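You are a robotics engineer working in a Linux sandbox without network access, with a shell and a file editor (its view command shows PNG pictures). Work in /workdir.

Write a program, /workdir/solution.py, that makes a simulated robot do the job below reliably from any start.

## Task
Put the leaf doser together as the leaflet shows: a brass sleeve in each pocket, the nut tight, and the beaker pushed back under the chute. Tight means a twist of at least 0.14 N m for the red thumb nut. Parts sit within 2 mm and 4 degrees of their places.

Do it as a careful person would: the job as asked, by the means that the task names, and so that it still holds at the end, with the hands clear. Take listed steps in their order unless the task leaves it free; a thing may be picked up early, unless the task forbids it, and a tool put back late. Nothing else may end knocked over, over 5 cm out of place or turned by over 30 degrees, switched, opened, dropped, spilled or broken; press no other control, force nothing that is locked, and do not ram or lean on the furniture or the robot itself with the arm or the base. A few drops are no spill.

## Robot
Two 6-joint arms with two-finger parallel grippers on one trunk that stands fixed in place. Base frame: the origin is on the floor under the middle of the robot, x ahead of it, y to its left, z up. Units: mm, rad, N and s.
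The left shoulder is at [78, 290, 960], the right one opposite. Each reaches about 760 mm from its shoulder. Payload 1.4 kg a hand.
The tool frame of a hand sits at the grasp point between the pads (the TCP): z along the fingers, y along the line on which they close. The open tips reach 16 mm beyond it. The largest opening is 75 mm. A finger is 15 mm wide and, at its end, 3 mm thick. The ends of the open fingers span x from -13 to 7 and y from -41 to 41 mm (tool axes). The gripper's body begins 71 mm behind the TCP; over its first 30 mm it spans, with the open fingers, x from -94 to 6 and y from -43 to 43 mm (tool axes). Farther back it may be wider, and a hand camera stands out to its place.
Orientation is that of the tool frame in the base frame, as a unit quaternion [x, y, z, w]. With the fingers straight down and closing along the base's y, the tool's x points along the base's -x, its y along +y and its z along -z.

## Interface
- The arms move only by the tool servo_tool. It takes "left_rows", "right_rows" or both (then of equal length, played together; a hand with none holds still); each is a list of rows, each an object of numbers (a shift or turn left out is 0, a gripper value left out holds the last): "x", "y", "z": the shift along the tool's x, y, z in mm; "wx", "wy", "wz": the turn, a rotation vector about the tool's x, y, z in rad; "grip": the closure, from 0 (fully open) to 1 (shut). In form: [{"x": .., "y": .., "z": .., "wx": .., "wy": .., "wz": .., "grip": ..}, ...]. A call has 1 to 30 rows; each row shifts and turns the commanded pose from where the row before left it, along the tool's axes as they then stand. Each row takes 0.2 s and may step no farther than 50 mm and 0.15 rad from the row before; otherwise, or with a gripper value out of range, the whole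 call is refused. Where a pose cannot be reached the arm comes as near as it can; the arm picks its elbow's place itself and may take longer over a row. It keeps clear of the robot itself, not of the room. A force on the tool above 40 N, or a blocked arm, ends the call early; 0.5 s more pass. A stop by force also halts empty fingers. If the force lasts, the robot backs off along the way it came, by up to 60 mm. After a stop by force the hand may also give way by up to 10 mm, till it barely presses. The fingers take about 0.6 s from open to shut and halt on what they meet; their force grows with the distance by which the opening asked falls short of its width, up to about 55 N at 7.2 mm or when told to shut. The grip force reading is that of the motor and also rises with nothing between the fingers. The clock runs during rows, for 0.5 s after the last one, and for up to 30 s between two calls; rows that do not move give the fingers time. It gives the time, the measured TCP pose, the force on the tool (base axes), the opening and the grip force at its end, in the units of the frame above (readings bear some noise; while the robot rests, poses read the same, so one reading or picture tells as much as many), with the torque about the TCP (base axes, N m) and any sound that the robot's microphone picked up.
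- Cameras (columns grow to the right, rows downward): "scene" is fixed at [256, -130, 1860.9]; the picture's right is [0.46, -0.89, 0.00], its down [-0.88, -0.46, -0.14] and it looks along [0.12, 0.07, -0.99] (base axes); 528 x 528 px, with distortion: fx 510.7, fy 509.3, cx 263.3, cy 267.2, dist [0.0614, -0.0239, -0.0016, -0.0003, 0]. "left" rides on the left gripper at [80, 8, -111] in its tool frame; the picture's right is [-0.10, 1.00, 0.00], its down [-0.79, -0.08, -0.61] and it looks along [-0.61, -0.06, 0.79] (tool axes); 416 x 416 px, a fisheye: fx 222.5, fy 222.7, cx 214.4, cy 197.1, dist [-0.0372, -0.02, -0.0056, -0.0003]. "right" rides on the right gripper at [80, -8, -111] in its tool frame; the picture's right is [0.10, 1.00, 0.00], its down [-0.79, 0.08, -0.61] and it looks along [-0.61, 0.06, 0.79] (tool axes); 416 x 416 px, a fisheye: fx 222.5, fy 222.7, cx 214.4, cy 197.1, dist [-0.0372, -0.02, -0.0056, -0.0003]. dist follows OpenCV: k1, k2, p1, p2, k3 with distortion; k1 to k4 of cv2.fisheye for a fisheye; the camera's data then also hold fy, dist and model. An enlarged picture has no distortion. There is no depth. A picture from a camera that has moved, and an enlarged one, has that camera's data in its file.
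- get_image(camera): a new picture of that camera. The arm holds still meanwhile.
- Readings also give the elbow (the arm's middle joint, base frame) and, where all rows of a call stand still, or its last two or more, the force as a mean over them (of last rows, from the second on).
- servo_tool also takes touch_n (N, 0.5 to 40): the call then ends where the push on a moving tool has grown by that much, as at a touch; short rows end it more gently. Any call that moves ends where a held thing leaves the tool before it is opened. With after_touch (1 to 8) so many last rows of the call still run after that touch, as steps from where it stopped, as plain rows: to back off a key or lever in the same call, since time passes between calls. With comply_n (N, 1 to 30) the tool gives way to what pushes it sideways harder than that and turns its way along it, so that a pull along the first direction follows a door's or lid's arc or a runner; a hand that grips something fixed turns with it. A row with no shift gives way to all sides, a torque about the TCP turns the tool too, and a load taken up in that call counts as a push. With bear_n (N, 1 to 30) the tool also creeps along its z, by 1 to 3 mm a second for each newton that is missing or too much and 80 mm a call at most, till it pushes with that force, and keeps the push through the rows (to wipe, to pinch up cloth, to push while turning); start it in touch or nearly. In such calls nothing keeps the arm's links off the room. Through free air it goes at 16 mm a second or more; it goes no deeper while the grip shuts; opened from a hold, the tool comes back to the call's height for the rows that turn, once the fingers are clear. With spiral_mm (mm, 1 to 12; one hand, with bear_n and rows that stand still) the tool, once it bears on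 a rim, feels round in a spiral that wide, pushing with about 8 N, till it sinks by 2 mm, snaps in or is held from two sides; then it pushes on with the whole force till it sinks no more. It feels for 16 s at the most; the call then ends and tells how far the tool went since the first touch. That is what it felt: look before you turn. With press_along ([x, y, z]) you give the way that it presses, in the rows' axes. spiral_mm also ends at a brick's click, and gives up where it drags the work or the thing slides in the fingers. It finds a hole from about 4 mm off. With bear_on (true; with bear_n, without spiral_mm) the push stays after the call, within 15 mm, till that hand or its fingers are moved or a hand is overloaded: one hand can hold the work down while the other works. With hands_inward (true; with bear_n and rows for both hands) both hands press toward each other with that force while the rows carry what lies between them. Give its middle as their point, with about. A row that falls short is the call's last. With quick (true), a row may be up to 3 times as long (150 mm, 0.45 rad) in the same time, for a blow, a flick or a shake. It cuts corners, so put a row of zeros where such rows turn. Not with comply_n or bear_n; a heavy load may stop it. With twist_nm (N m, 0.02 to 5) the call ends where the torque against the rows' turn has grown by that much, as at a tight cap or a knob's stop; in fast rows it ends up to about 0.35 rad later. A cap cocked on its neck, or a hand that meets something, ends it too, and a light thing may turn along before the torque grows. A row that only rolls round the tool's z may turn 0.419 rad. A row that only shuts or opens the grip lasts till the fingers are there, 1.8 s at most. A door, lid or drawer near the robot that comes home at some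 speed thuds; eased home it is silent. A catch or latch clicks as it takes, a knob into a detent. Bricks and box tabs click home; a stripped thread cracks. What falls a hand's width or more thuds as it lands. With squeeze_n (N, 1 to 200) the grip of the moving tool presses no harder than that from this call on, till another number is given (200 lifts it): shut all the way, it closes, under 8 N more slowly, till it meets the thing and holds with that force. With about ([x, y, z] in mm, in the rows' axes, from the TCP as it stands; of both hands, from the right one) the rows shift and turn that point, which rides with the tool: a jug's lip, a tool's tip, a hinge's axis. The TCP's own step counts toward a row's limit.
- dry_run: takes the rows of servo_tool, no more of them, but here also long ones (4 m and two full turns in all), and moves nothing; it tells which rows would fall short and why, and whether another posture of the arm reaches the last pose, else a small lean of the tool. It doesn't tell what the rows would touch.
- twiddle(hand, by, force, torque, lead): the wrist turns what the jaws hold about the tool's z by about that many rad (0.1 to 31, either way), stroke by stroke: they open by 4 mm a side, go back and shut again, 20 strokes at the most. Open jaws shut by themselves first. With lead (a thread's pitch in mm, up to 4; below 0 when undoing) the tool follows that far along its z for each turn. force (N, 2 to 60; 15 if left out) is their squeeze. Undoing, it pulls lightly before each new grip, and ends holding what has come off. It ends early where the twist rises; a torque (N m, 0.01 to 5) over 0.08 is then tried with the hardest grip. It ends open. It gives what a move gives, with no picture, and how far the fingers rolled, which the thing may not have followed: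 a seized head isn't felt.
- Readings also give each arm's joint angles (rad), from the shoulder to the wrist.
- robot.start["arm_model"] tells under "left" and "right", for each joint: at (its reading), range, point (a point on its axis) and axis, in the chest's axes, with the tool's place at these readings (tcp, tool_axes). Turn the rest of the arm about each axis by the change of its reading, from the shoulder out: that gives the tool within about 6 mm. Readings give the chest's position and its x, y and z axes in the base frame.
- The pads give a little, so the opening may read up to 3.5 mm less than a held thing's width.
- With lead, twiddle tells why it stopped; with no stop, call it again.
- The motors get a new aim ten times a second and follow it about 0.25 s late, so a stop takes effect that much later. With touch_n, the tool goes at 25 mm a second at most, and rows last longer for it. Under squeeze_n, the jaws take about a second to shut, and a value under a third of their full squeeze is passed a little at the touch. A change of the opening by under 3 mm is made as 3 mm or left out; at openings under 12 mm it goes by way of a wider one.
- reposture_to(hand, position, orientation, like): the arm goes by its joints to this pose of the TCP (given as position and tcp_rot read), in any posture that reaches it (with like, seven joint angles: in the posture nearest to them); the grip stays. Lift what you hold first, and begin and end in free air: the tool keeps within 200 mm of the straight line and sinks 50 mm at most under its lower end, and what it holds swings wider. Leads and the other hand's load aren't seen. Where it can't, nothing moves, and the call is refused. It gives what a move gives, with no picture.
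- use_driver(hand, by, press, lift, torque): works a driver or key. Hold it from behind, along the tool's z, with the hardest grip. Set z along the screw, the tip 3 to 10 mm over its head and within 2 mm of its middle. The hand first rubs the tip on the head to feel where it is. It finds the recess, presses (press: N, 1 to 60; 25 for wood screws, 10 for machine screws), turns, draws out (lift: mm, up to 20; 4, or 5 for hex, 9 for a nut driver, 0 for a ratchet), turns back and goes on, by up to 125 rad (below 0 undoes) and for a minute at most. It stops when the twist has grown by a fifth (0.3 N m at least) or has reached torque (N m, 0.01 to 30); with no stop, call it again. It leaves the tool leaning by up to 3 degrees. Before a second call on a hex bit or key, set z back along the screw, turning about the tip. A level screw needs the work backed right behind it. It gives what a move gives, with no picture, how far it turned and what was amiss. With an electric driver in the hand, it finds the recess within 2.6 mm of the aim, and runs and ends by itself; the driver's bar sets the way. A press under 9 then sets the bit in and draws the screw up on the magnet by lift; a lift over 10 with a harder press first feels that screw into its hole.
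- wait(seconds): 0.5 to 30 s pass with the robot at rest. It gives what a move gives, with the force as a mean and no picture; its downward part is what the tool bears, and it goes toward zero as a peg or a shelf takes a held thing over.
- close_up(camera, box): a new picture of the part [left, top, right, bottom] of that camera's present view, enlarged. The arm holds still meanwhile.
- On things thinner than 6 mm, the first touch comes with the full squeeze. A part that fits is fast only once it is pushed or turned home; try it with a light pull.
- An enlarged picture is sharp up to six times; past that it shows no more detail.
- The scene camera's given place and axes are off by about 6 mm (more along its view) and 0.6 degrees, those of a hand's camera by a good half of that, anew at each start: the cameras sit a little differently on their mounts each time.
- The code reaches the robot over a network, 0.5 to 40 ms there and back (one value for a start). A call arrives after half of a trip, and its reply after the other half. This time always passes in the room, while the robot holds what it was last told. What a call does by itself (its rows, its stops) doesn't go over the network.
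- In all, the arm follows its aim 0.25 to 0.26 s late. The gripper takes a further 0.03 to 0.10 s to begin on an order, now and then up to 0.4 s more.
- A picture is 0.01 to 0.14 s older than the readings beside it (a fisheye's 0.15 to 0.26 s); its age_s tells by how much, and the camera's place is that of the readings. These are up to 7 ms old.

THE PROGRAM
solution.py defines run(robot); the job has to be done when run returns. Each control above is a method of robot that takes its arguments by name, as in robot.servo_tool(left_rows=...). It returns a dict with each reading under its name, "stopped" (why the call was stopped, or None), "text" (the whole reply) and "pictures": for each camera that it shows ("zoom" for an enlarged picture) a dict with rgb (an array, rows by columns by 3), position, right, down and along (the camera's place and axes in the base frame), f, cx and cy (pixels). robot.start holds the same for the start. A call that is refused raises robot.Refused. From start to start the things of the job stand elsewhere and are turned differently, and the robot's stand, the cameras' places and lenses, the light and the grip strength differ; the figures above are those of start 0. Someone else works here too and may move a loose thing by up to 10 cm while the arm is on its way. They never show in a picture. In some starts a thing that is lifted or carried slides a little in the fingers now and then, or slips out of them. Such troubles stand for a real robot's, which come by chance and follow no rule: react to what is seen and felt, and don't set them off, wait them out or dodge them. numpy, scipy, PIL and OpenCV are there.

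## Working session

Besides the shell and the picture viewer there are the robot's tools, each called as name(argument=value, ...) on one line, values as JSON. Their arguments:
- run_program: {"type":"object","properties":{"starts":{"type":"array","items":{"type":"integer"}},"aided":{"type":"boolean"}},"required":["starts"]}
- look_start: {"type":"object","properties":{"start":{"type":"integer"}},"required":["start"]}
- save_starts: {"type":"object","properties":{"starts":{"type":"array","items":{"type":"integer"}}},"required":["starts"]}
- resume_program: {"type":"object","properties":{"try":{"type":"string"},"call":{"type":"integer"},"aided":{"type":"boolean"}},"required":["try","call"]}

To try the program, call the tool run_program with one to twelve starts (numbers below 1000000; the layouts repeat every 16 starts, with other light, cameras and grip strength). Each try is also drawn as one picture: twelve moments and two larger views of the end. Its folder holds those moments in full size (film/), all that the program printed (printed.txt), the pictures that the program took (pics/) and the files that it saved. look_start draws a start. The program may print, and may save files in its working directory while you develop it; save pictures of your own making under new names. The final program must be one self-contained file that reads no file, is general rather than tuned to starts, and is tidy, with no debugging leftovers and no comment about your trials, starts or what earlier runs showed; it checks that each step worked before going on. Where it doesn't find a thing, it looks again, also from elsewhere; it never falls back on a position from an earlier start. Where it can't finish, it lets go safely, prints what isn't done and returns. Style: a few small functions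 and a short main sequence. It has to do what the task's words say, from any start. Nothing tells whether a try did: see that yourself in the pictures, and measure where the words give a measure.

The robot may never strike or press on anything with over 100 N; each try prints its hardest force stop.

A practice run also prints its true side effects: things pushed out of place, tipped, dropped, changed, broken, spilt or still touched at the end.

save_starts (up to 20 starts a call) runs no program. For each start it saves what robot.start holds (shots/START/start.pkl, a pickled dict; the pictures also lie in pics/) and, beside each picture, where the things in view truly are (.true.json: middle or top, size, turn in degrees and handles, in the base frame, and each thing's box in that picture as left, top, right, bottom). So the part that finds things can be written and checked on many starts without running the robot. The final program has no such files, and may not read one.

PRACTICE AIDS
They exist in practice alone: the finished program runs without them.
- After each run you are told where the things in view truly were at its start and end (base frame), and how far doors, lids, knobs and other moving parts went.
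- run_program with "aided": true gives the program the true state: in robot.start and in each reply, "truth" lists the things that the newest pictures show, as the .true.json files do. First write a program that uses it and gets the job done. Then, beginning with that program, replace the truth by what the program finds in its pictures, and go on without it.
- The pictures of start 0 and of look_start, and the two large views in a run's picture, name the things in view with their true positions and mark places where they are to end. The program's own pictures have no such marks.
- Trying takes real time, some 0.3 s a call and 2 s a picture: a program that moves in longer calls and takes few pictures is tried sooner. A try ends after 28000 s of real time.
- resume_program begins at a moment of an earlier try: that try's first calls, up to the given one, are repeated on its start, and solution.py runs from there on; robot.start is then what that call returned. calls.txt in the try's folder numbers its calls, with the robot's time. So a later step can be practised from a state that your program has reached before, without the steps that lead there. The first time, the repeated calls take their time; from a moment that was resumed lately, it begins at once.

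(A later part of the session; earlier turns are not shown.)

View /workdir/pics/a.png

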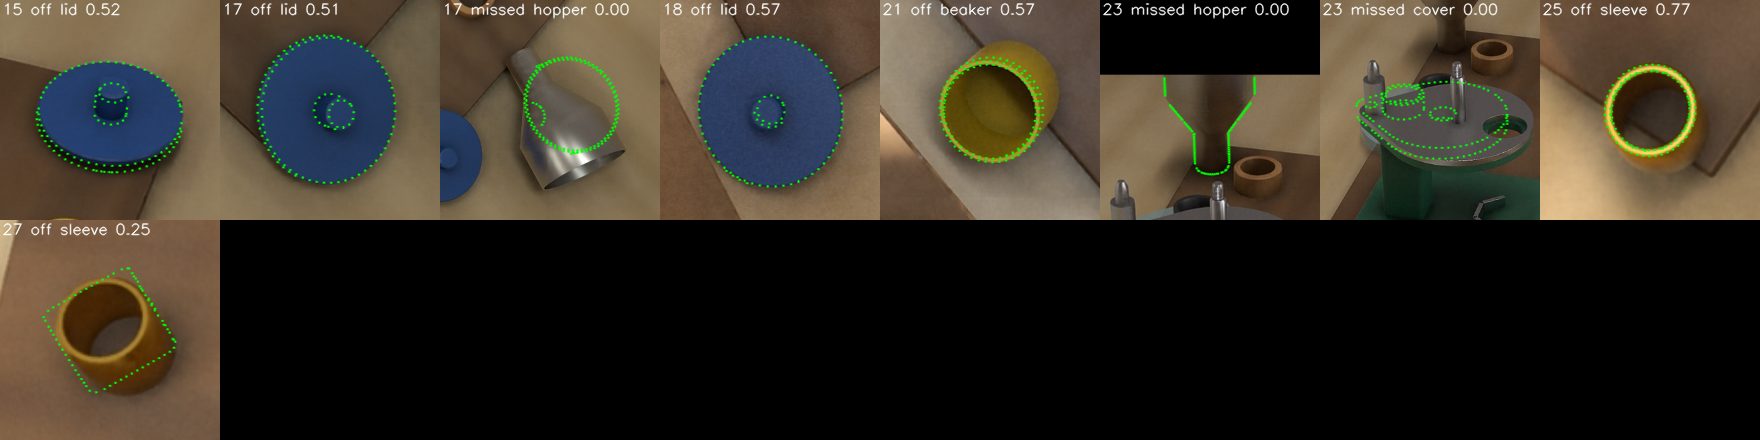

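```bash
cd /workdir; ls; ls src dev runs; wc src/*; cat dev/build.sh; cat src/a_geometry.py
```

```text
dev
pics
runs
shots
show.py
solution.py
src
start0
dev:
__pycache__
base.py
build.sh
cal1.pkl
cal1.py
cal2.py
cal3.py
dims.py
dims2.py
dims3.py
dims4.py
dims5.py
dv.py
fing.py
fing2.py
fr1.py
kin.py
lay.py
mont.py
reg.pkl
shapes.py
sol.py
sv.py
sv2.py
sv3.py
sv4.py
t1.py
t2.py
t3.py
vis.py
x_survey.py

runs:
002_start1
003_start0
004_start0
005_start0
006_start0
006_start6
006_start8
007_start0
007_start14
007_start2
007_start7
008_start0
008_start7
010_start15
010_start17
010_start18
010_start19
010_start20
010_start21
010_start23
010_start25
010_start26
010_start27
010_start6
010_start8

src:
a_geometry.py
b_shapes.py
c_vision.py
d_world.py
  121   636  4224 src/a_geometry.py
  217  1474 10896 src/b_shapes.py
  179  1301  9775 src/c_vision.py
  185  1231  9827 src/d_world.py
  702  4642 34722 total
#!/bin/bash
# usage: build.sh [extra dev file]  -> solution.py ; always also dev/sol.py
cd /workdir
python3 - "$@" <<'P'
import glob,sys
src='\n\n\n'.join(open(f).read().strip('\n') for f in sorted(glob.glob('src/[a-z]_*.py')))+'\n'
open('dev/sol.py','w').write(src)
if len(sys.argv)>1:
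    open('solution.py','w').write(src+''.join('\n\n'+open(f).read() for f in sys.argv[1:] if f!='final'))
P
"""Puts the leaf doser together.

Things are found by fitting their outlines to pictures, grasps are planned
against a model of the bench, and the hand cameras guide every fit.
Lengths are in mm, angles in rad, poses are 4 x 4 matrices in the base frame.
"""
from functools import cached_property

import cv2
import numpy as np
from numpy.linalg import inv, norm
from scipy.spatial import ConvexHull
from scipy.spatial.transform import Rotation

X, Y, Z = 0, 1, 2
TURN = 2 * np.pi


class Trouble(Exception):
    """A step did not work."""


# ---------------------------------------------------------------- geometry

def shift(x=0, y=0, z=0):
    T = np.tile(np.eye(4), np.broadcast(x, y, z).shape + (1, 1))
    T[..., X, 3], T[..., Y, 3], T[..., Z, 3] = x, y, z
    return T


def spin(axis, angle):
    i, j = (axis + 1) % 3, (axis + 2) % 3
    T = np.tile(np.eye(4), np.shape(angle) + (1, 1))
    T[..., i, i] = T[..., j, j] = np.cos(angle)
    T[..., i, j], T[..., j, i] = -np.sin(angle), np.sin(angle)
    return T


def step(six):
    """The pose made of a shift and a rotation vector."""
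    T = shift(*six[:3])
    T[:3, :3] = Rotation.from_rotvec(six[3:]).as_matrix()
    return T


def between(A, B):
    """The step from pose A to pose B, in the axes of A."""
    T = inv(A) @ B
    return np.r_[T[:3, 3], Rotation.from_matrix(T[:3, :3]).as_rotvec()]


def carry(T, points):
    return np.atleast_2d(points) @ np.swapaxes(T[..., :3, :3], -1, -2) + T[..., None, :3, 3]


def angles(count):
    return np.arange(count) * TURN / count


def tilt(T):
    return np.arccos(np.clip(T[Z, Z], -1, 1))


def swing(a, b):
    """The smallest rotation that turns direction a into direction b."""
    axis = np.cross(a, b)
    return step(np.r_[0, 0, 0, axis * np.arctan2(norm(axis), np.dot(a, b)) / (norm(axis) + 1e-12)])


def spread(*sigmas):
    return np.diag(np.square(sigmas, dtype=float))


# -------------------------------------------------------------- kinematics

SIDES = {'left': 1, 'right': -1}
LIMITS = np.array([[-2.58, -1.535, 0.4, -1.535, -1.535, -2.059], [2.58, 2.059, 3.054, 1.535, 1.535, 2.059]])
AXES = (Z, Y, Y, Y, Z, X)
UPPER, FORE, CRANK, WRIST = 264., 245., 60., 74.1
TOOL = spin(Y, TURN / 4) @ shift(44, 0, 166.3)


def links(side, q):
    """The frames of the six joints and of the tool."""
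    offsets = (shift(60, 300 * side, 960), shift(20), shift(z=UPPER) @ spin(Y, -TURN / 4),
               shift(FORE, 0, CRANK), shift(WRIST), np.eye(4))
    frames = [np.eye(4)]
    for offset, axis, angle in zip(offsets, AXES, np.moveaxis(q, -1, 0)):
        frames.append(frames[-1] @ offset @ spin(axis, angle))
    return frames[1:] + [frames[-1] @ TOOL]


def solve(side, T):
    """The joint angles for tool poses; NaN where the arm is too short."""
    W = shift(-60, -300 * side, -960) @ T @ inv(TOOL)
    q0 = np.arctan2(W[..., Y, 3], W[..., X, 3])
    W = spin(Z, -q0) @ W
    bend = np.arctan2(-W[..., Z, X], W[..., X, X])
    out, up = W[..., X, 3] - 20 - WRIST * np.cos(bend), W[..., Z, 3] + WRIST * np.sin(bend)
    fore = np.hypot(FORE, CRANK)
    cosine = (out ** 2 + up ** 2 - UPPER ** 2 - fore ** 2) / (2 * UPPER * fore)
    elbow = np.arccos(np.where(abs(cosine) < 1, cosine, np.nan))
    q1 = np.arctan2(out, up) - np.arctan2(fore * np.sin(elbow), UPPER + fore * cosine)
    q2 = elbow + np.arctan2(CRANK, FORE)
    return np.stack([q0, q1, q2, bend - q1 - q2 + TURN / 4, np.arcsin(np.clip(W[..., Y, X], -1, 1)),
                     np.arctan2(-W[..., Y, Z], W[..., Y, Y])], -1)


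def slack(q):
    """How far the joints are from their limits."""
    return np.nan_to_num(np.minimum(q - LIMITS[0], LIMITS[1] - q), nan=-1).min(-1)


def weight_torques(side, q):
    """About what the arm's own weight puts on each joint, in N m."""
    frames = links(side, q)
    at = [frame[..., :3, 3] for frame in frames]
    masses = ((1, 1.3, (at[1] + at[2]) / 2), (2, 1.0, (at[2] + at[3]) / 2), (3, 0.45, (at[3] + at[4]) / 2),
              (5, 1.0, (at[4] + at[6]) / 2))
    return np.stack([sum(mass * (np.cross(centre - at[j], (0, 0, -9.81e-3)) * frames[j][..., :3, axis]).sum(-1)
                         for link, mass, centre in masses if link >= j) for j, axis in enumerate(AXES)], -1)
```

```bash
cd /workdir; cat src/b_shapes.py
```

```text
# ------------------------------------------------------------------ shapes

class Shape:
    """A rigid thing of turned walls and convex blocks: what shows of it, what it hides, how near it is."""

    def __init__(self, spacing=1.5):
        self.spacing = spacing
        self.points, self.tangents, self.skin = np.zeros((0, 3)), np.zeros((0, 3)), np.zeros((0, 3))
        self.walls, self.holes, self.blocks, self.solids = [], [], [], []

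    @cached_property
    def middle(self):
        return (self.points.min(0) + self.points.max(0)) / 2

    @cached_property
    def radius(self):
        return norm(self.points - self.middle, axis=1).max()

    def curve(self, points, tangents):
        self.points, self.tangents = np.vstack([self.points, points]), np.vstack([self.tangents, tangents])
        return self

    def ring(self, r, z, at=(0, 0), arc=(0, TURN)):
        a = np.linspace(*arc, int(r * (arc[1] - arc[0]) / self.spacing) + 6, endpoint=False)
        return self.curve(np.c_[at[X] + r * np.cos(a), at[Y] + r * np.sin(a), 0 * a + z],
                          np.c_[-np.sin(a), np.cos(a), 0 * a])

    def line(self, *corners):
        for a, b in zip(corners, corners[1:]):
            self.curve(*self.straight(np.array(a, float), np.array(b, float)))
        return self

    def straight(self, a, b):
        count = int(norm(b - a) / self.spacing) + 1
        return a + np.outer((np.arange(count) + .5) / count, b - a), np.tile((b - a) / norm(b - a), (count, 1))

    def wall(self, a, b, at=(0, 0)):
        """The surface of revolution between two (r, z) corners, with points strewn over it."""
        k = np.arange(int((a[0] + b[0]) * norm(np.subtract(a, b)) / (8 * self.spacing ** 2)))
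        r, z = (a + np.outer((k + .5) / max(len(k), 1), np.subtract(b, a))).T
        self.skin = np.vstack([self.skin, np.c_[at[X] + r * np.cos(2.4 * k), at[Y] + r * np.sin(2.4 * k), z]])
        self.walls += [(*at, *a, *b)] if a[0] or b[0] else []

    def lathe(self, profile, at=(0, 0), smooth=()):
        """A turned body from its closed (r, z) profile; the corners listed as smooth show no edge."""
        for a, b in zip(profile, profile[1:] + profile[:1]):
            self.wall(a, b, at)
        for i, (r, z) in enumerate(profile):
            if r and i not in smooth:
                self.ring(r, z, at)
        return self.solid(profile, at)

    def solid(self, profile, at=(0, 0)):
        corners = np.array(profile + [(-r, z) for r, z in profile[::-1]])
        low, size = corners[:, 1].min(), np.ptp(corners, axis=0) + 20
        inside = np.zeros((int(size[1] * 2), int(size[0] * 2)), np.uint8)
        for half in np.split(corners, 2):
            cv2.fillPoly(inside, [np.round((half + (size[0] // 2, 10 - low)) * 2).astype(np.int32)], 1)
        depth, gap = (cv2.distanceTransform(mask, cv2.DIST_L2, 0) / 2 for mask in (inside, 1 - inside))
        self.solids.append((np.array([*at, low - 10]), (gap - depth)[:, int(size[0] // 2) * 2:]))
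        return self

    def bore(self, profile, at):
        self.holes.append((*at, *profile[-1]))
        self.holes.append((*at, *profile[0]))
        self.walls += [(*at, *a, *b) for a, b in zip(profile, profile[1:])]
        for r, z in profile:
            self.ring(r, z, at)
        return self

    def block(self, corners):
        self.blocks.append(np.unique(ConvexHull(corners).equations.round(6), axis=0))
        return self

    def box(self, xs, ys, zs, T=np.eye(4), posts=False):
        outline = [(xs[0], ys[0]), (xs[1], ys[0]), (xs[1], ys[1]), (xs[0], ys[1]), (xs[0], ys[0])]
        low, high = (carry(T, [(*corner, z) for corner in outline]) for z in zs)
        for corners in list(zip(low, high))[:4] if posts else [high]:
            self.line(*corners)
        return self.block(np.vstack([low, high]))

    def plate(self, r, zs):
        """A disc drawn out to an ear, with edges at the given heights."""
        a = np.arccos((r - 14) / PIN)
        c, s = np.cos(a), np.sin(a)
        for z in zs:
            self.ring(r, z, arc=(a, TURN - a)).ring(14, z, (PIN, 0), (-a, a))
            for side in (1, -1):
                self.line((r * c, side * r * s, z), (PIN + 14 * c, side * 14 * s, z))
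        low, high = zs[0], zs[-1]
        self.lathe([(0, low), (r, low), (r, high), (0, high)], smooth=(1, 2))
        ear = ((r - 8, 30), (PIN + 14 * c, 14 * s), (PIN + 14, 4))
        return self.block([(x, side * y, z) for x, y in ear for side in (1, -1) for z in (low, high)])

    def edges(self, eye):
        """Points and tangents of the edges and of the silhouette as seen from the eye."""
        found = [(self.points, self.tangents)]
        for x, y, r0, z0, r1, z1 in self.walls:
            if abs(z1 - z0) > 1.4:
                cosine = (r0 + (r1 - r0) * (eye[Z] - z0) / (z1 - z0)) / (np.hypot(eye[X] - x, eye[Y] - y) + 1e-9)
                for a in (np.arccos(cosine), -np.arccos(cosine)) if abs(cosine) < 1 else ():
                    a += np.arctan2(eye[Y] - y, eye[X] - x)
                    found.append(self.straight(*(np.array([x + r * np.cos(a), y + r * np.sin(a), z])
                                                 for r, z in ((r0, z0), (r1, z1)))))
        return (np.vstack(column) for column in zip(*found))

    @np.errstate(all='ignore')
    def hides(self, points, eye):
        rays = (eye - points) / norm(eye - points, axis=1, keepdims=True)
        hidden = np.zeros(len(points), bool)
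        for x, y, r0, z0, r1, z1 in self.walls:
            flat = points[:, :2] - (x, y)
            if z0 == z1:
                t = (z0 - points[:, Z]) / rays[:, Z]
                hit = flat + t[:, None] * rays[:, :2]
                r = np.hypot(*hit.T)
                face = (t > 0.3) & (r > min(r0, r1)) & (r < max(r0, r1))
                for hx, hy, hr, hz in self.holes:
                    face &= hz != z0 or np.hypot(*(hit + (x - hx, y - hy)).T) > hr
                hidden |= face
                continue
            slope = (r1 - r0) / (z1 - z0)
            r, rate = r0 + slope * (points[:, Z] - z0), slope * rays[:, Z]
            a, b = (rays[:, :2] ** 2).sum(1) - rate ** 2, (flat * rays[:, :2]).sum(1) - r * rate
            root = np.sqrt(b * b - a * ((flat ** 2).sum(1) - r * r))
            for t in ((root - b) / a, (-root - b) / a):
                z = points[:, Z] + t * rays[:, Z]
                hidden |= (t > 0.3) & (z > min(z0, z1)) & (z < max(z0, z1))
        for planes in self.blocks:
            rate = rays @ planes[:, :3].T + 1e-12
            t = -(points @ planes[:, :3].T + planes[:, 3]) / rate
            hidden |= np.where(rate > 0, t, 1e9).min(1) > np.where(rate < 0, t, 0).max(1).clip(0) + 0.3
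        return hidden

    def distance(self, points):
        nearest = np.full(points.shape[:-1], 1e3)
        for origin, grid in self.solids:
            r, z = np.hypot(points[..., X] - origin[X], points[..., Y] - origin[Y]), points[..., Z] - origin[Z]
            i, j = (2 * z).round().clip(0, len(grid) - 1), (2 * r).round().clip(0, grid.shape[1] - 1)
            beyond = np.hypot(z - i / 2, r - j / 2)
            nearest = np.minimum(nearest, grid[i.astype(int), j.astype(int)] + (beyond - 0.4).clip(0) * 0.9)
        for planes in self.blocks:
            nearest = np.minimum(nearest, (points @ planes[:, :3].T + planes[:, 3]).max(-1))
        return nearest


# Measures of the doser, from the point where its spindle's axis meets the board.
PIN, PITCH_CIRCLE, BASE_TOP, DECK_TOP, BOARD, BOARD_TOP = 73, 40, 11.6, 112, 10, 740
BASE_X, BASE_Y, BOARD_X, BOARD_Y = (-114.8, 89.8), (-74.8, 74.8), (-123, 117.5), (-360, 360)
TABLE_X, TABLE_Y = (-172.5, 620), (-670, 630)
POCKETS = spin(Z, angles(5)) @ shift(PITCH_CIRCLE)


def make_stand():
    stand = Shape(2).plate(63, (100, 107, DECK_TOP))
    stand.bore([(18.6, DECK_TOP), (18.6, 107), (14.8, 107), (14.8, 100)], (-PITCH_CIRCLE, 0))
    stand.lathe([(0, DECK_TOP), (6, DECK_TOP), (6, 153.5), (4.7, 155), (3.8, 155), (3.8, 165.5), (2.9, 167), (0, 167)],
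                smooth=(2, 4, 5))
    stand.lathe([(0, DECK_TOP), (9, DECK_TOP), (9, 142.4), (5, 142.4), (5, 155), (2, 160), (0, 160)], (PIN, 0), (4,))
    stand.box(BASE_X, BASE_Y, (0, BASE_TOP)).box((30.4, 65.6), (-17, 17), (BASE_TOP, 100), posts=True)
    for a in (-.87, 0, .87):
        stand.box((22.5, 26.5), (-10.5, 10.5), (BASE_TOP, 23.5), shift(-PITCH_CIRCLE) @ spin(Z, a))
    return stand


def make_board():
    board = Shape(6).box(BOARD_X, BOARD_Y, (-BOARD, 0))
    board.spacing = 2
    board.lathe([(14.7, 0), (20.6, 0), (20.6, 16), (14.7, 16)], (-77.5, 135))
    return board.lathe([(15.7, 0), (21.6, 0), (21.6, 20), (15.7, 20)], (47.5, -290))


def make_wheel():
    wheel = Shape().lathe([(6.45, 0), (59.7, 0), (59.7, 30), (12, 30), (12, 41), (11, 42), (6.45, 42)], smooth=(4,))
    for pocket in POCKETS:
        wheel.bore([(15.45, 30), (15.45, 0)], pocket[:2, 3])
    return wheel


def make_cover():
    cover = Shape().plate(62, (0, 12)).bore([(12.5, 12), (12.5, 0)], (0, 0)).bore([(5.6, 12), (5.6, 0)], (PIN, 0))
    return cover.lathe([(16.6, 12), (20, 12), (20, 28), (16.6, 28)], (PITCH_CIRCLE, 0))


def make_leaflet():
    return Shape(6).box((-206, 206), (0, 304), (-3, 0), spin(Z, -TURN / 4) @ spin(X, 1.05)).block(
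        [(x, y, z) for x, z in ((4, 0), (190, 0), (150, 255)) for y in (-206, 206)])


def make_fingers(gap):
    fingers = Shape(1)
    for side in (1, -1):
        back = [(6.6, 14.7, -29.5), (6.3, 7.7, -12), (5.6, 3.1, 15.7)]
        face = [(5.6, 0, 15.7), (-5, 0, 14.3), (-18.3, 0.2, 0.5), (-48.9, 2.15, -34.5)]
        corners = (np.array(back + face + [(6.9, 1.7, -29.5), (7, 30, -65), (7, 3, -65), (-65, 3, -65)]) + (
            0, gap / 2, 0)) * (1, side, 1)
        fingers.line(*corners[:7]).block(corners[1:8]).block(corners[[0, 1, 6, 7, 8, 9, 10]])
    return fingers


SHAPES = {
    'stand': make_stand(),
    'board': make_board(),
    'table': Shape(20).box(TABLE_X, TABLE_Y, (-BOARD - 30, -BOARD)),
    'leaflet': make_leaflet(),
    'chute': Shape(1).lathe([(9.3, 0), (11.3, 0), (14.2, 8), (14.2, 34), (18, 34), (18, 39), (12.3, 39), (12.3, 8)],
                            smooth=(2, 7)),
    'wheel': make_wheel(),
    'sleeve': Shape(1).lathe([(12.3, 0), (14, 0), (14.9, 2.5), (14.9, 27.5), (14, 30), (12.3, 30)], smooth=(2, 3)),
    'cover': make_cover(),
    'nut': Shape(1).lathe([(4, 0), (15, 0), (15, 3), (8.8, 3), (8.8, 19), (15.2, 19), (15.2, 31), (4, 32)]),
    'hopper': Shape(2).lathe([(12.5, 0), (14.4, 0), (15.7, 3), (15.7, 36.5), (40, 73), (40, 115), (38.4, 115),
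                              (38.4, 73.5), (12.5, 37)], smooth=(2, 3, 4, 7, 8)),
    'lid': Shape().lathe([(0, 0), (34, 0), (37, 7.7), (41, 7.7), (41, 10), (40.3, 12), (9, 12), (9, 26.5), (7.5, 28),
                          (0, 28)], smooth=(4, 7)),
    'beaker': Shape(1).lathe([(0, 0), (21.5, 0), (21.5, 42), (19.9, 42), (19.9, 2), (0, 2)]),
}
```

```bash
cd /workdir; cat src/c_vision.py src/d_world.py
```

```text
# ------------------------------------------------------------------ vision

RANDOM = np.random.default_rng(0)


def camera_pose(picture):
    T = shift(*picture['position'])
    T[:3, :3] = Rotation.from_matrix(np.c_[picture['right'], picture['down'], picture['along']]).as_matrix()
    return T


def raw_pixels(lens, points):
    """Where points in a camera's frame lie in its plain, distorted picture."""
    K = np.array([[lens['f'], 0, lens['cx']], [0, lens['fy'], lens['cy']], [0, 0, 1.]])
    model = cv2.fisheye if lens['model'] == 'fisheye' else cv2
    points = np.c_[points[:, :2], points[:, Z].clip(1)]
    return model.projectPoints(points[None], np.zeros(3), np.zeros(3), K, np.array(lens['dist'], float))[0].reshape(-1, 2)


class View:
    """An enlarged picture and its gradients."""

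    def __init__(self, picture):
        self.rgb, self.f, self.centre = picture['rgb'], picture['f'], np.array([picture['cx'], picture['cy']])
        self.size = np.array(self.rgb.shape[1::-1])
        red, green, blue = cv2.split(cv2.GaussianBlur(np.sqrt(self.rgb.astype(np.float32) / 255 + 0.02), (0, 0), 1))
        channels = np.dstack([(red + green + blue) / 3, 1.5 * (red - green), 0.6 * (red + green) - 1.2 * blue])
        self.gx, self.gy = (cv2.Sobel(channels, cv2.CV_32F, dx, 1 - dx, scale=1 / 8) for dx in (1, 0))
        self.maps = {}

    def pixels(self, points):
        return self.f * points[:, :2] / points[:, 2:].clip(1) + self.centre

    def shows(self, points):
        u = self.pixels(points)
        return (points[:, Z] > 15) & (u > 3).all(1) & (u < self.size - 4).all(1)

    def edge_maps(self, cell):
        """Coarse maps of edge strength, one for each of twelve directions."""
        if cell not in self.maps:
            xx, xy, yy = ((a * b).sum(2) for a, b in ((self.gx, self.gx), (self.gx, self.gy), (self.gy, self.gy)))
            maps = []
            for c, s in zip(np.cos(angles(24)[:12]).tolist(), np.sin(angles(24)[:12]).tolist()):
                across = abs(c * c * xx + 2 * c * s * xy + s * s * yy)
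                strength = (np.sqrt(across) - 2 * np.sqrt(abs(xx + yy - across)) - 0.002).clip(0)
                strength = cv2.dilate(strength / (strength + 0.008), np.ones((cell | 1, cell | 1), np.uint8))
                maps.append(cv2.GaussianBlur(strength, (0, 0), 0.6 * cell)[::cell, ::cell])
            self.maps[cell] = np.array(maps) - 0.7 * cv2.GaussianBlur(np.mean(maps, 0), (0, 0), 3)
        return self.maps[cell]

    def peaks(self, u, normals, span):
        """Offsets and strengths of the four best edges along each normal."""
        offsets = np.arange(-span, span + .1, 0.5)
        at = (u[:, None] + normals[:, None] * offsets[:, None]).astype(np.float32)
        gx, gy = (cv2.remap(g, at, None, cv2.INTER_LINEAR) for g in (self.gx, self.gy))
        nx, ny = normals.T[..., None, None]
        across, along = norm(gx * nx + gy * ny, axis=2), norm(gx * ny - gy * nx, axis=2)
        a, b, c = across[:, :-2], across[:, 1:-1], across[:, 2:]
        strength = (b - 1.5 * along[:, 1:-1] - 0.002).clip(0) * ((b > a) & (b >= c))
        exact = offsets[1:-1] + np.clip(0.25 * (a - c) / np.minimum(a - 2 * b + c, -1e-9), -1, 1)
        best = np.argsort(-strength, 1)[:, :4]
        exact, strength = np.take_along_axis(exact, best, 1), np.take_along_axis(strength, best, 1)
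        return exact, strength / (strength + 0.01)


def mosaic(whole, tiles):
    """One picture, as sharp as the tiles, of the part of the whole picture that they cover."""
    f = np.median([tile['f'] for tile in tiles])
    boxes = np.array([(np.array([(0, 0), tile['rgb'].shape[1::-1]]) - (tile['cx'], tile['cy'])) * f / tile['f']
                      for tile in tiles])
    centre, size = -boxes.min((0, 1)), tuple(np.ptp(boxes, axis=(0, 1)).astype(int))

    def warp(picture, image):
        k = f / picture['f']
        return cv2.warpAffine(image.astype(np.float32), np.c_[k * np.eye(2), centre - k * np.array(
            [picture['cx'], picture['cy']])], size, borderValue=0)
    rgb = warp(whole, whole['rgb'])
    for tile in tiles:
        part, covered = warp(tile, tile['rgb']), warp(tile, np.ones(tile['rgb'].shape[:2])) > 0.999
        rgb[covered] = part[covered] * np.median((rgb[covered][::9] + 1) / (part[covered][::9] + 1))
    return dict(rgb=rgb, f=f, cx=centre[X], cy=centre[Y])


def outline(view, shape, C, covers=(), most=400):
    """The edge samples that show of a shape at pose C in the camera: points, pixels, normals."""
    points, tangents = shape.edges(inv(C)[:3, 3])
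    k = np.flatnonzero(view.shows(carry(C, points)))
    k = k[::len(k) // (2 * most) + 1]
    for other, T in [(shape, C), *covers]:
        k = k[~other.hides(carry(inv(T) @ C, points[k]), inv(T)[:3, 3])]
    u = view.pixels(carry(C, points[k]))
    along = view.pixels(carry(C, points[k] + 0.1 * tangents[k])) - u
    length = norm(along, axis=1) + 1e-9
    even = np.flatnonzero(np.diff(np.floor(np.cumsum(np.minimum(1, length * 12 * C[Z, 3] / view.f))), prepend=0))
    even = even[np.unique(u[even] // 2.5 @ (1, 4096), return_index=True)[1]]
    return points[k][even], u[even], (along[:, ::-1] * (-1, 1) / length[:, None])[even]


def agreement(view, shape, C, covers):
    """The share of the outline that the picture bears out, with weight on its weakest direction."""
    _, u, normals = outline(view, shape, C, covers)
    if len(u) < 10:
        return 0
    offsets, strengths = view.peaks(u, normals, 3)
    support = (strengths * np.exp(-0.5 * (offsets / 1.2) ** 2)).max(1)
    ways = (normals @ [np.cos(angles(16)[:8]), np.sin(angles(16)[:8])]) ** 4
    return (support.sum() / (len(u) + 10) + (support @ ways / (ways.sum(0) + 4)).min()) / 2


def skin_pixels(view, shape, C, covers=(), most=60):
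    points = carry(C, shape.skin[::len(shape.skin) // (2 * most) + 1])
    points = points[view.shows(points)]
    for other, T in [(shape, C), *covers]:
        points = points[~other.hides(carry(inv(T), points), inv(T)[:3, 3])]
    return view.pixels(points)


def gather(maps, u, cell, half):
    """The sum of each map at its pixel, for all shifts of up to half cells."""
    total = np.zeros((2 * half + 1, 2 * half + 1), np.float32)
    for grid, (x, y) in zip(maps, (np.round(u / cell).astype(int) - half).tolist()):
        window = grid[max(y, 0):y + 2 * half + 1, max(x, 0):x + 2 * half + 1]
        total[max(-y, 0):, max(-x, 0):][:len(window), :window.shape[1]] += window
    return total


def slide(view, shape, C, reach, cell, covers=(), colour=None):
    """Shifts the outline by up to reach pixels: the best score, and the ray to the shape's middle there."""
    _, u, normals = outline(view, shape, C, covers, 160)
    half, maps = int(reach / cell) + 1, view.edge_maps(cell)
    ways = np.round(np.arctan2(normals[:, Y], normals[:, X]) / np.pi * 12).astype(int) % 12
    scores = gather([maps[way] for way in ways], u, cell, half) / (len(u) + 10)
    if colour is not None:
        u = skin_pixels(view, shape, C, covers, 30)
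        scores *= np.minimum(1, 2 * gather([colour[::cell, ::cell]] * len(u), u, cell, half) / (len(u) + 1))
    ray = carry(C, shape.middle)[0]
    offset = np.array(np.unravel_index(scores.argmax(), scores.shape)[::-1]) - half
    return scores.max(), ray + np.r_[offset * cell * ray[Z] / view.f, 0]


def refine(views, shape, C, prior, info, covers, stages=((12, 30), (6, 12), (4, 1))):
    """Draws a pose onto the edges near it: the pose, what the pictures tell of it, and its score."""
    for span, starts in stages:
        rows = []
        for view in views:
            points, u, normals = outline(view, shape, C, covers)
            if len(u) > 5:
                depth = carry(C, points)[:, 2:]
                pull = np.c_[normals * view.f, ((view.centre - u) * normals).sum(1)] / depth @ C[:3, :3]
                rows.append((np.c_[pull, np.cross(points, pull)], *view.peaks(u, normals, span)))
        if not rows:
            return C, 0 * info, 0
        J, offsets, strengths = (np.vstack(column) for column in zip(*rows))
        error, squares = between(prior, C), (J[:, :, None] * J[:, None]).reshape(-1, 36)
        x = RANDOM.normal(size=(starts, 6)) @ np.linalg.cholesky(inv(J.T @ J / len(J) * (7 / span) ** 2 + info)).T
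        x[0] = 0
        for sigma in np.r_[np.geomspace(span / 4, 0.9, 7), [0.9] * 3]:
            support = strengths * np.exp(-0.5 * ((offsets - (x @ J.T)[..., None]) / sigma) ** 2)
            weights = 1 / (support.sum(2) + 0.3) / (8 * sigma ** 2)
            H = (weights * support.sum(2) @ squares).reshape(-1, 6, 6)
            x = np.linalg.solve(H + info, (weights * (support * offsets).sum(2) @ J - info @ error)[..., None])[..., 0]
        scores = support.max(2).sum(1) / (len(J) + 10)
        best = np.argmax(scores - 0.004 * ((x + error) @ info * (x + error)).sum(1))
        C = C @ step(x[best])
    return C, H[best], scores[best]


def fit(views, shape, prior, doubt, covers=()):
    """The pose in the camera that suits the pictures and a prior with the covariance doubt."""
    info, root = inv(doubt), np.linalg.cholesky(doubt)
    guesses = [prior @ step(root @ x) for x in RANDOM.normal(size=(14, 6))]
    reach = 4 * np.std([views[0].pixels(carry(C, shape.middle))[0] for C in guesses], axis=0).max()
    starts = [prior]
    if reach > 12:
        slid = [(*slide(views[0], shape, C, min(reach, 200), 3 if reach < 70 else 5, covers), C)
                for C in [prior] + guesses]
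        starts += [swing(carry(C, shape.middle)[0], ray) @ C for _, ray, C in sorted(slid, key=lambda s: -s[0])[:3]]
    fits = [refine(views, shape, C, prior, info, covers) for C in starts]
    return max(fits, key=lambda one: one[2] - 0.004 * between(prior, one[0]) @ info @ between(prior, one[0]))
# ------------------------------------------------------------- the bench

# Hue (degrees), saturation and value of each part, once the board is balanced to BOARD_COLOUR.
BOARD_COLOUR = np.array([130, 96, 74])
COLOURS = {
    'lid': ((200, 245), (.25, 1), (.1, 9)), 'wheel': ((-60, 300), (0, .36), (.6, 9)),
    'cover': ((-60, 300), (0, .2), (.25, 1.5)), 'nut': ((-15, 11), (.45, 1), (.1, 9)),
    'beaker': ((33, 55), (.52, 1), (.2, 9)), 'hopper': ((-60, 60), (0, .42), (0, 9)),
    'chute': ((9, 26), (.55, 1), (.08, 9)), 'sleeve': ((23, 42), (.56, 1), (.08, 9)),
}
COUNTS = dict.fromkeys(COLOURS, 1) | {'sleeve': len(POCKETS)}
# The two (r, z) corners on which a part lies when it has fallen over.
FLANKS = {'sleeve': ((14.9, 0), (14.9, 30)), 'chute': ((14.2, 8), (16, 34)), 'nut': ((15, 0), (15.2, 31)),
          'hopper': ((15.7, 3), (40, 73)), 'beaker': ((21.5, 0), (21.5, 42))}


def lying(kind):
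    (r0, z0), (r1, z1) = FLANKS[kind]
    T = spin(Y, np.arctan2(z1 - z0, r1 - r0)) @ shift(-r0, 0, -z0)
    return shift(-carry(T, SHAPES[kind].middle)[0, X]) @ T


def rests(kind):
    """The ways in which a part may rest on a level top."""
    yaws = {'wheel': angles(30)[:6], 'cover': angles(36)}.get(kind, [0])
    found = list(spin(Z, yaws) @ shift(-SHAPES[kind].middle[X]))
    if kind in FLANKS:
        found += list(spin(Z, angles(24)[:12 if kind == 'sleeve' else 24]) @ lying(kind))
        found += [shift(z=2 * SHAPES[kind].middle[Z]) @ spin(X, np.pi)] * (kind != 'sleeve')
    return found


class Thing:
    def __init__(self, kind, pose):
        self.kind, self.shape, self.pose = kind, SHAPES[kind], pose
        self.mounted = False

    @property
    def middle(self):
        return carry(self.pose, self.shape.middle)[0]

    def doubt(self, across, up, lean, yaw):
        """A covariance in the thing's own axes, from sigmas in the room's axes about its middle."""
        R = self.pose[:3, :3].T
        A = np.block([[R, np.cross(np.eye(3), self.shape.middle) @ R], [0 * R, R]])
        return A @ spread(across, across, up, lean, lean, yaw) @ A.T

    def distance(self, points):
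        return self.shape.distance(carry(inv(self.pose), points))


class Sight:
    """An enlarged picture, where it was taken from, and what stands in front of the bench in it."""

    def __init__(self, view, camera, covers=()):
        self.view, self.camera, self.covers = view, camera, list(covers)

    def covered_by(self, things):
        return self.covers + [(thing.shape, inv(self.camera) @ thing.pose) for thing in things]

    def colours(self, board):
        points = carry(inv(self.camera) @ board.pose, [
            (x, y, 0) for x in range(-110, 110, 15) for y in range(-350, 350, 15) if abs(y) > 90])
        x, y = self.view.pixels(points[self.view.shows(points)]).astype(int).T
        gain = BOARD_COLOUR / np.median(self.view.rgb[y, x] + 1., 0) if len(x) > 20 else 1.2
        hsv = cv2.cvtColor(cv2.GaussianBlur(np.float32(self.view.rgb * gain / 255), (0, 0), 1), cv2.COLOR_RGB2HSV)
        hsv[..., 0] = (hsv[..., 0] + 60) % 360 - 60
        return hsv


class Bench:
    """The table with all that is known to be on it."""

    def __init__(self, pose):
        self.pose = pose
        self.stand, self.board, self.table = (Thing(kind, pose) for kind in ('stand', 'board', 'table'))
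        self.fixtures, self.parts = [self.stand, self.board, self.table], []

    def things(self, but=None):
        return [thing for thing in self.fixtures + self.parts if thing is not but]

    def all(self, kind):
        return [part for part in self.parts if part.kind == kind]

    def level(self, points):
        """The height of the top below each point."""
        x, y, _ = carry(inv(self.pose), points).T

        def over(xs, ys):
            return (x > xs[0]) & (x < xs[1]) & (y > ys[0]) & (y < ys[1])
        return BOARD_TOP + np.select([over(BASE_X, BASE_Y), over(BOARD_X, BOARD_Y), over(TABLE_X, TABLE_Y)],
                                     [BASE_TOP, 0, -BOARD], -BOARD - 0.5)

    def footing(self, part):
        """The heights of the tops on which a part may bear."""
        points = carry(part.pose, part.shape.points)
        feet = points[points[:, Z] < points[:, Z].min() + (10 if tilt(part.pose) < 1 else 3)][::4]
        return np.unique([self.level(feet + (x, y, 0)) for x in (-2, 2) for y in (-2, 2)])

    def doubt(self, part, across):
        flat = len(self.footing(part)) == 1
        return part.doubt(across, *((0.7, 0.005 if tilt(part.pose) < 1 else 0.05) if flat else (5, 0.15)), 0.12)

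    def spots(self, spacing):
        points = carry(self.pose, [(x, y, 0) for x in np.arange(TABLE_X[0] + 20, 330, spacing)
                                   for y in np.arange(TABLE_Y[0] + 60, TABLE_Y[1] - 30, spacing)])
        return np.c_[points[:, :2], self.level(points)]

    def candidates(self, sight, kind, mask, spots):
        """Rough poses at which edges and colour speak for the part, the best first."""
        view, camera, shape, found = sight.view, sight.camera, SHAPES[kind], []
        for spot in spots:
            ray = carry(inv(camera), spot + (0, 0, shape.middle[Z]))
            scale, (x, y) = view.f / ray[0, Z], view.pixels(ray)[0].astype(int)
            wide = int(scale * (50 + shape.radius / 2))
            if not view.shows(ray)[0] or mask[max(y - wide, 0):y + wide, max(x - wide, 0):x + wide].sum() < 0.3 * (
                    scale * shape.radius) ** 2:
                continue
            for T in shift(*spot) @ rests(kind):
                score, ray = slide(view, shape, inv(camera) @ T, 45 * scale, 3, (), mask)
                ray, middle = camera[:3, :3] @ ray, carry(T, shape.middle)[0]
                lift = self.level(camera[:3, 3] + ray * (middle[Z] - camera[Z, 3]) / ray[Z])[0] - spot[Z]
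                found.append((score, shift(*(camera[:3, 3] + ray * (middle[Z] + lift - camera[Z, 3]) / ray[Z]
                                             - middle)) @ T))
        return sorted(found, key=lambda pair: -pair[0])

    def fits_in(self, part):
        """Whether the part is on the table and clear of all else that is known."""
        points = carry(part.pose, part.shape.skin[::5])
        return self.table.distance(np.r_[part.middle[:2], BOARD_TOP - 25])[0] < 8 and all(
            np.mean(other.distance(points) < 1) < 0.25 and norm(other.middle - part.middle) > 20
            for other in self.things(part) if other.kind not in ('table', 'board'))

    def settle(self, part, eye):
        """Moves a part along the line of sight until it bears on the top."""
        ray, points = (part.middle - eye) / norm(part.middle - eye), carry(part.pose, part.shape.points[::3])

        def misfit(t):
            return abs((points[:, Z] + t * ray[Z] - self.level(points + t * ray)).min()) + 0.05 * abs(t)
        part.pose = shift(*ray * min(np.arange(-25, 25), key=misfit)) @ part.pose

    def judge(self, sight, part, mask):
        """Fits a rough pose to the picture and scores it; a fallen part needs the better evidence."""
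        covers = sight.covered_by(thing for thing in self.things(part) if thing.kind in ('stand', 'hopper', 'leaflet'))
        for _ in range(2):
            C = fit([sight.view], part.shape, inv(sight.camera) @ part.pose, self.doubt(part, 2), covers)[0]
            part.pose = sight.camera @ C
            if len(self.footing(part)) == 1:
                break
            self.settle(part, sight.camera[:3, 3])
        x, y = skin_pixels(sight.view, part.shape, C, covers).astype(int).T
        colour = min(1, (3 if part.kind == 'hopper' else 2) * mask[y, x].sum() / (len(x) + 3))
        return agreement(sight.view, part.shape, C, covers) * colour * (0.75 if tilt(part.pose) > 2.2 else 1)

    def search(self, sight, kinds):
        """Adds those parts of these kinds that are missing and that the picture shows."""
        hsv = sight.colours(self.board)
        for kind in (kind for kind in kinds if len(self.all(kind)) < COUNTS[kind]):
            mask = cv2.inRange(hsv, *np.array(COLOURS[kind], np.float32).T.copy()) / np.float32(255)
            for thing in self.things():
                if thing.kind not in ('table', 'board', 'stand'):
                    corners = sight.view.pixels(carry(inv(sight.camera) @ thing.pose, thing.shape.points))
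                    cv2.fillConvexPoly(mask, cv2.convexHull(corners.astype(np.int32)), 0)
            wanted, judged = COUNTS[kind] - len(self.all(kind)), []
            for rough, T in self.candidates(sight, kind, mask, self.spots(70)):
                part = Thing(kind, T)
                near = [other for _, other in judged if norm(other.middle - part.middle) < 15]
                if rough > 0.1 and len(judged) < 4 + 5 * wanted and len(near) < 4 and self.fits_in(part):
                    if all(norm(other.pose[:3, Z] - T[:3, Z]) > 0.3 or kind in ('wheel', 'cover') for other in near):
                        judged.append((self.judge(sight, part, mask), part))
            for score, part in sorted(judged, key=lambda pair: -pair[0]):
                part.score = score
                if score > 0.25 and len(self.all(kind)) < COUNTS[kind] and self.fits_in(part):
                    self.parts.append(part)
            self.judged = getattr(self, 'judged', {}) | {kind: judged}


def locate(sight, shapes, poses, reach, cell):
    """Of these poses, each shifted level by up to reach pixels, the one that the picture shows best."""
    def tried(T):
        C = inv(sight.camera) @ T
        score, ray = slide(sight.view, shapes, C, reach, cell)
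        ray, middle = sight.camera[:3, :3] @ ray, carry(T, shapes.middle)[0]
        return score, shift(*(sight.camera[:3, 3] + ray * (middle[Z] - sight.camera[Z, 3]) / ray[Z] - middle)) @ T
    return max(map(tried, poses), key=lambda pair: pair[0])[1]
```

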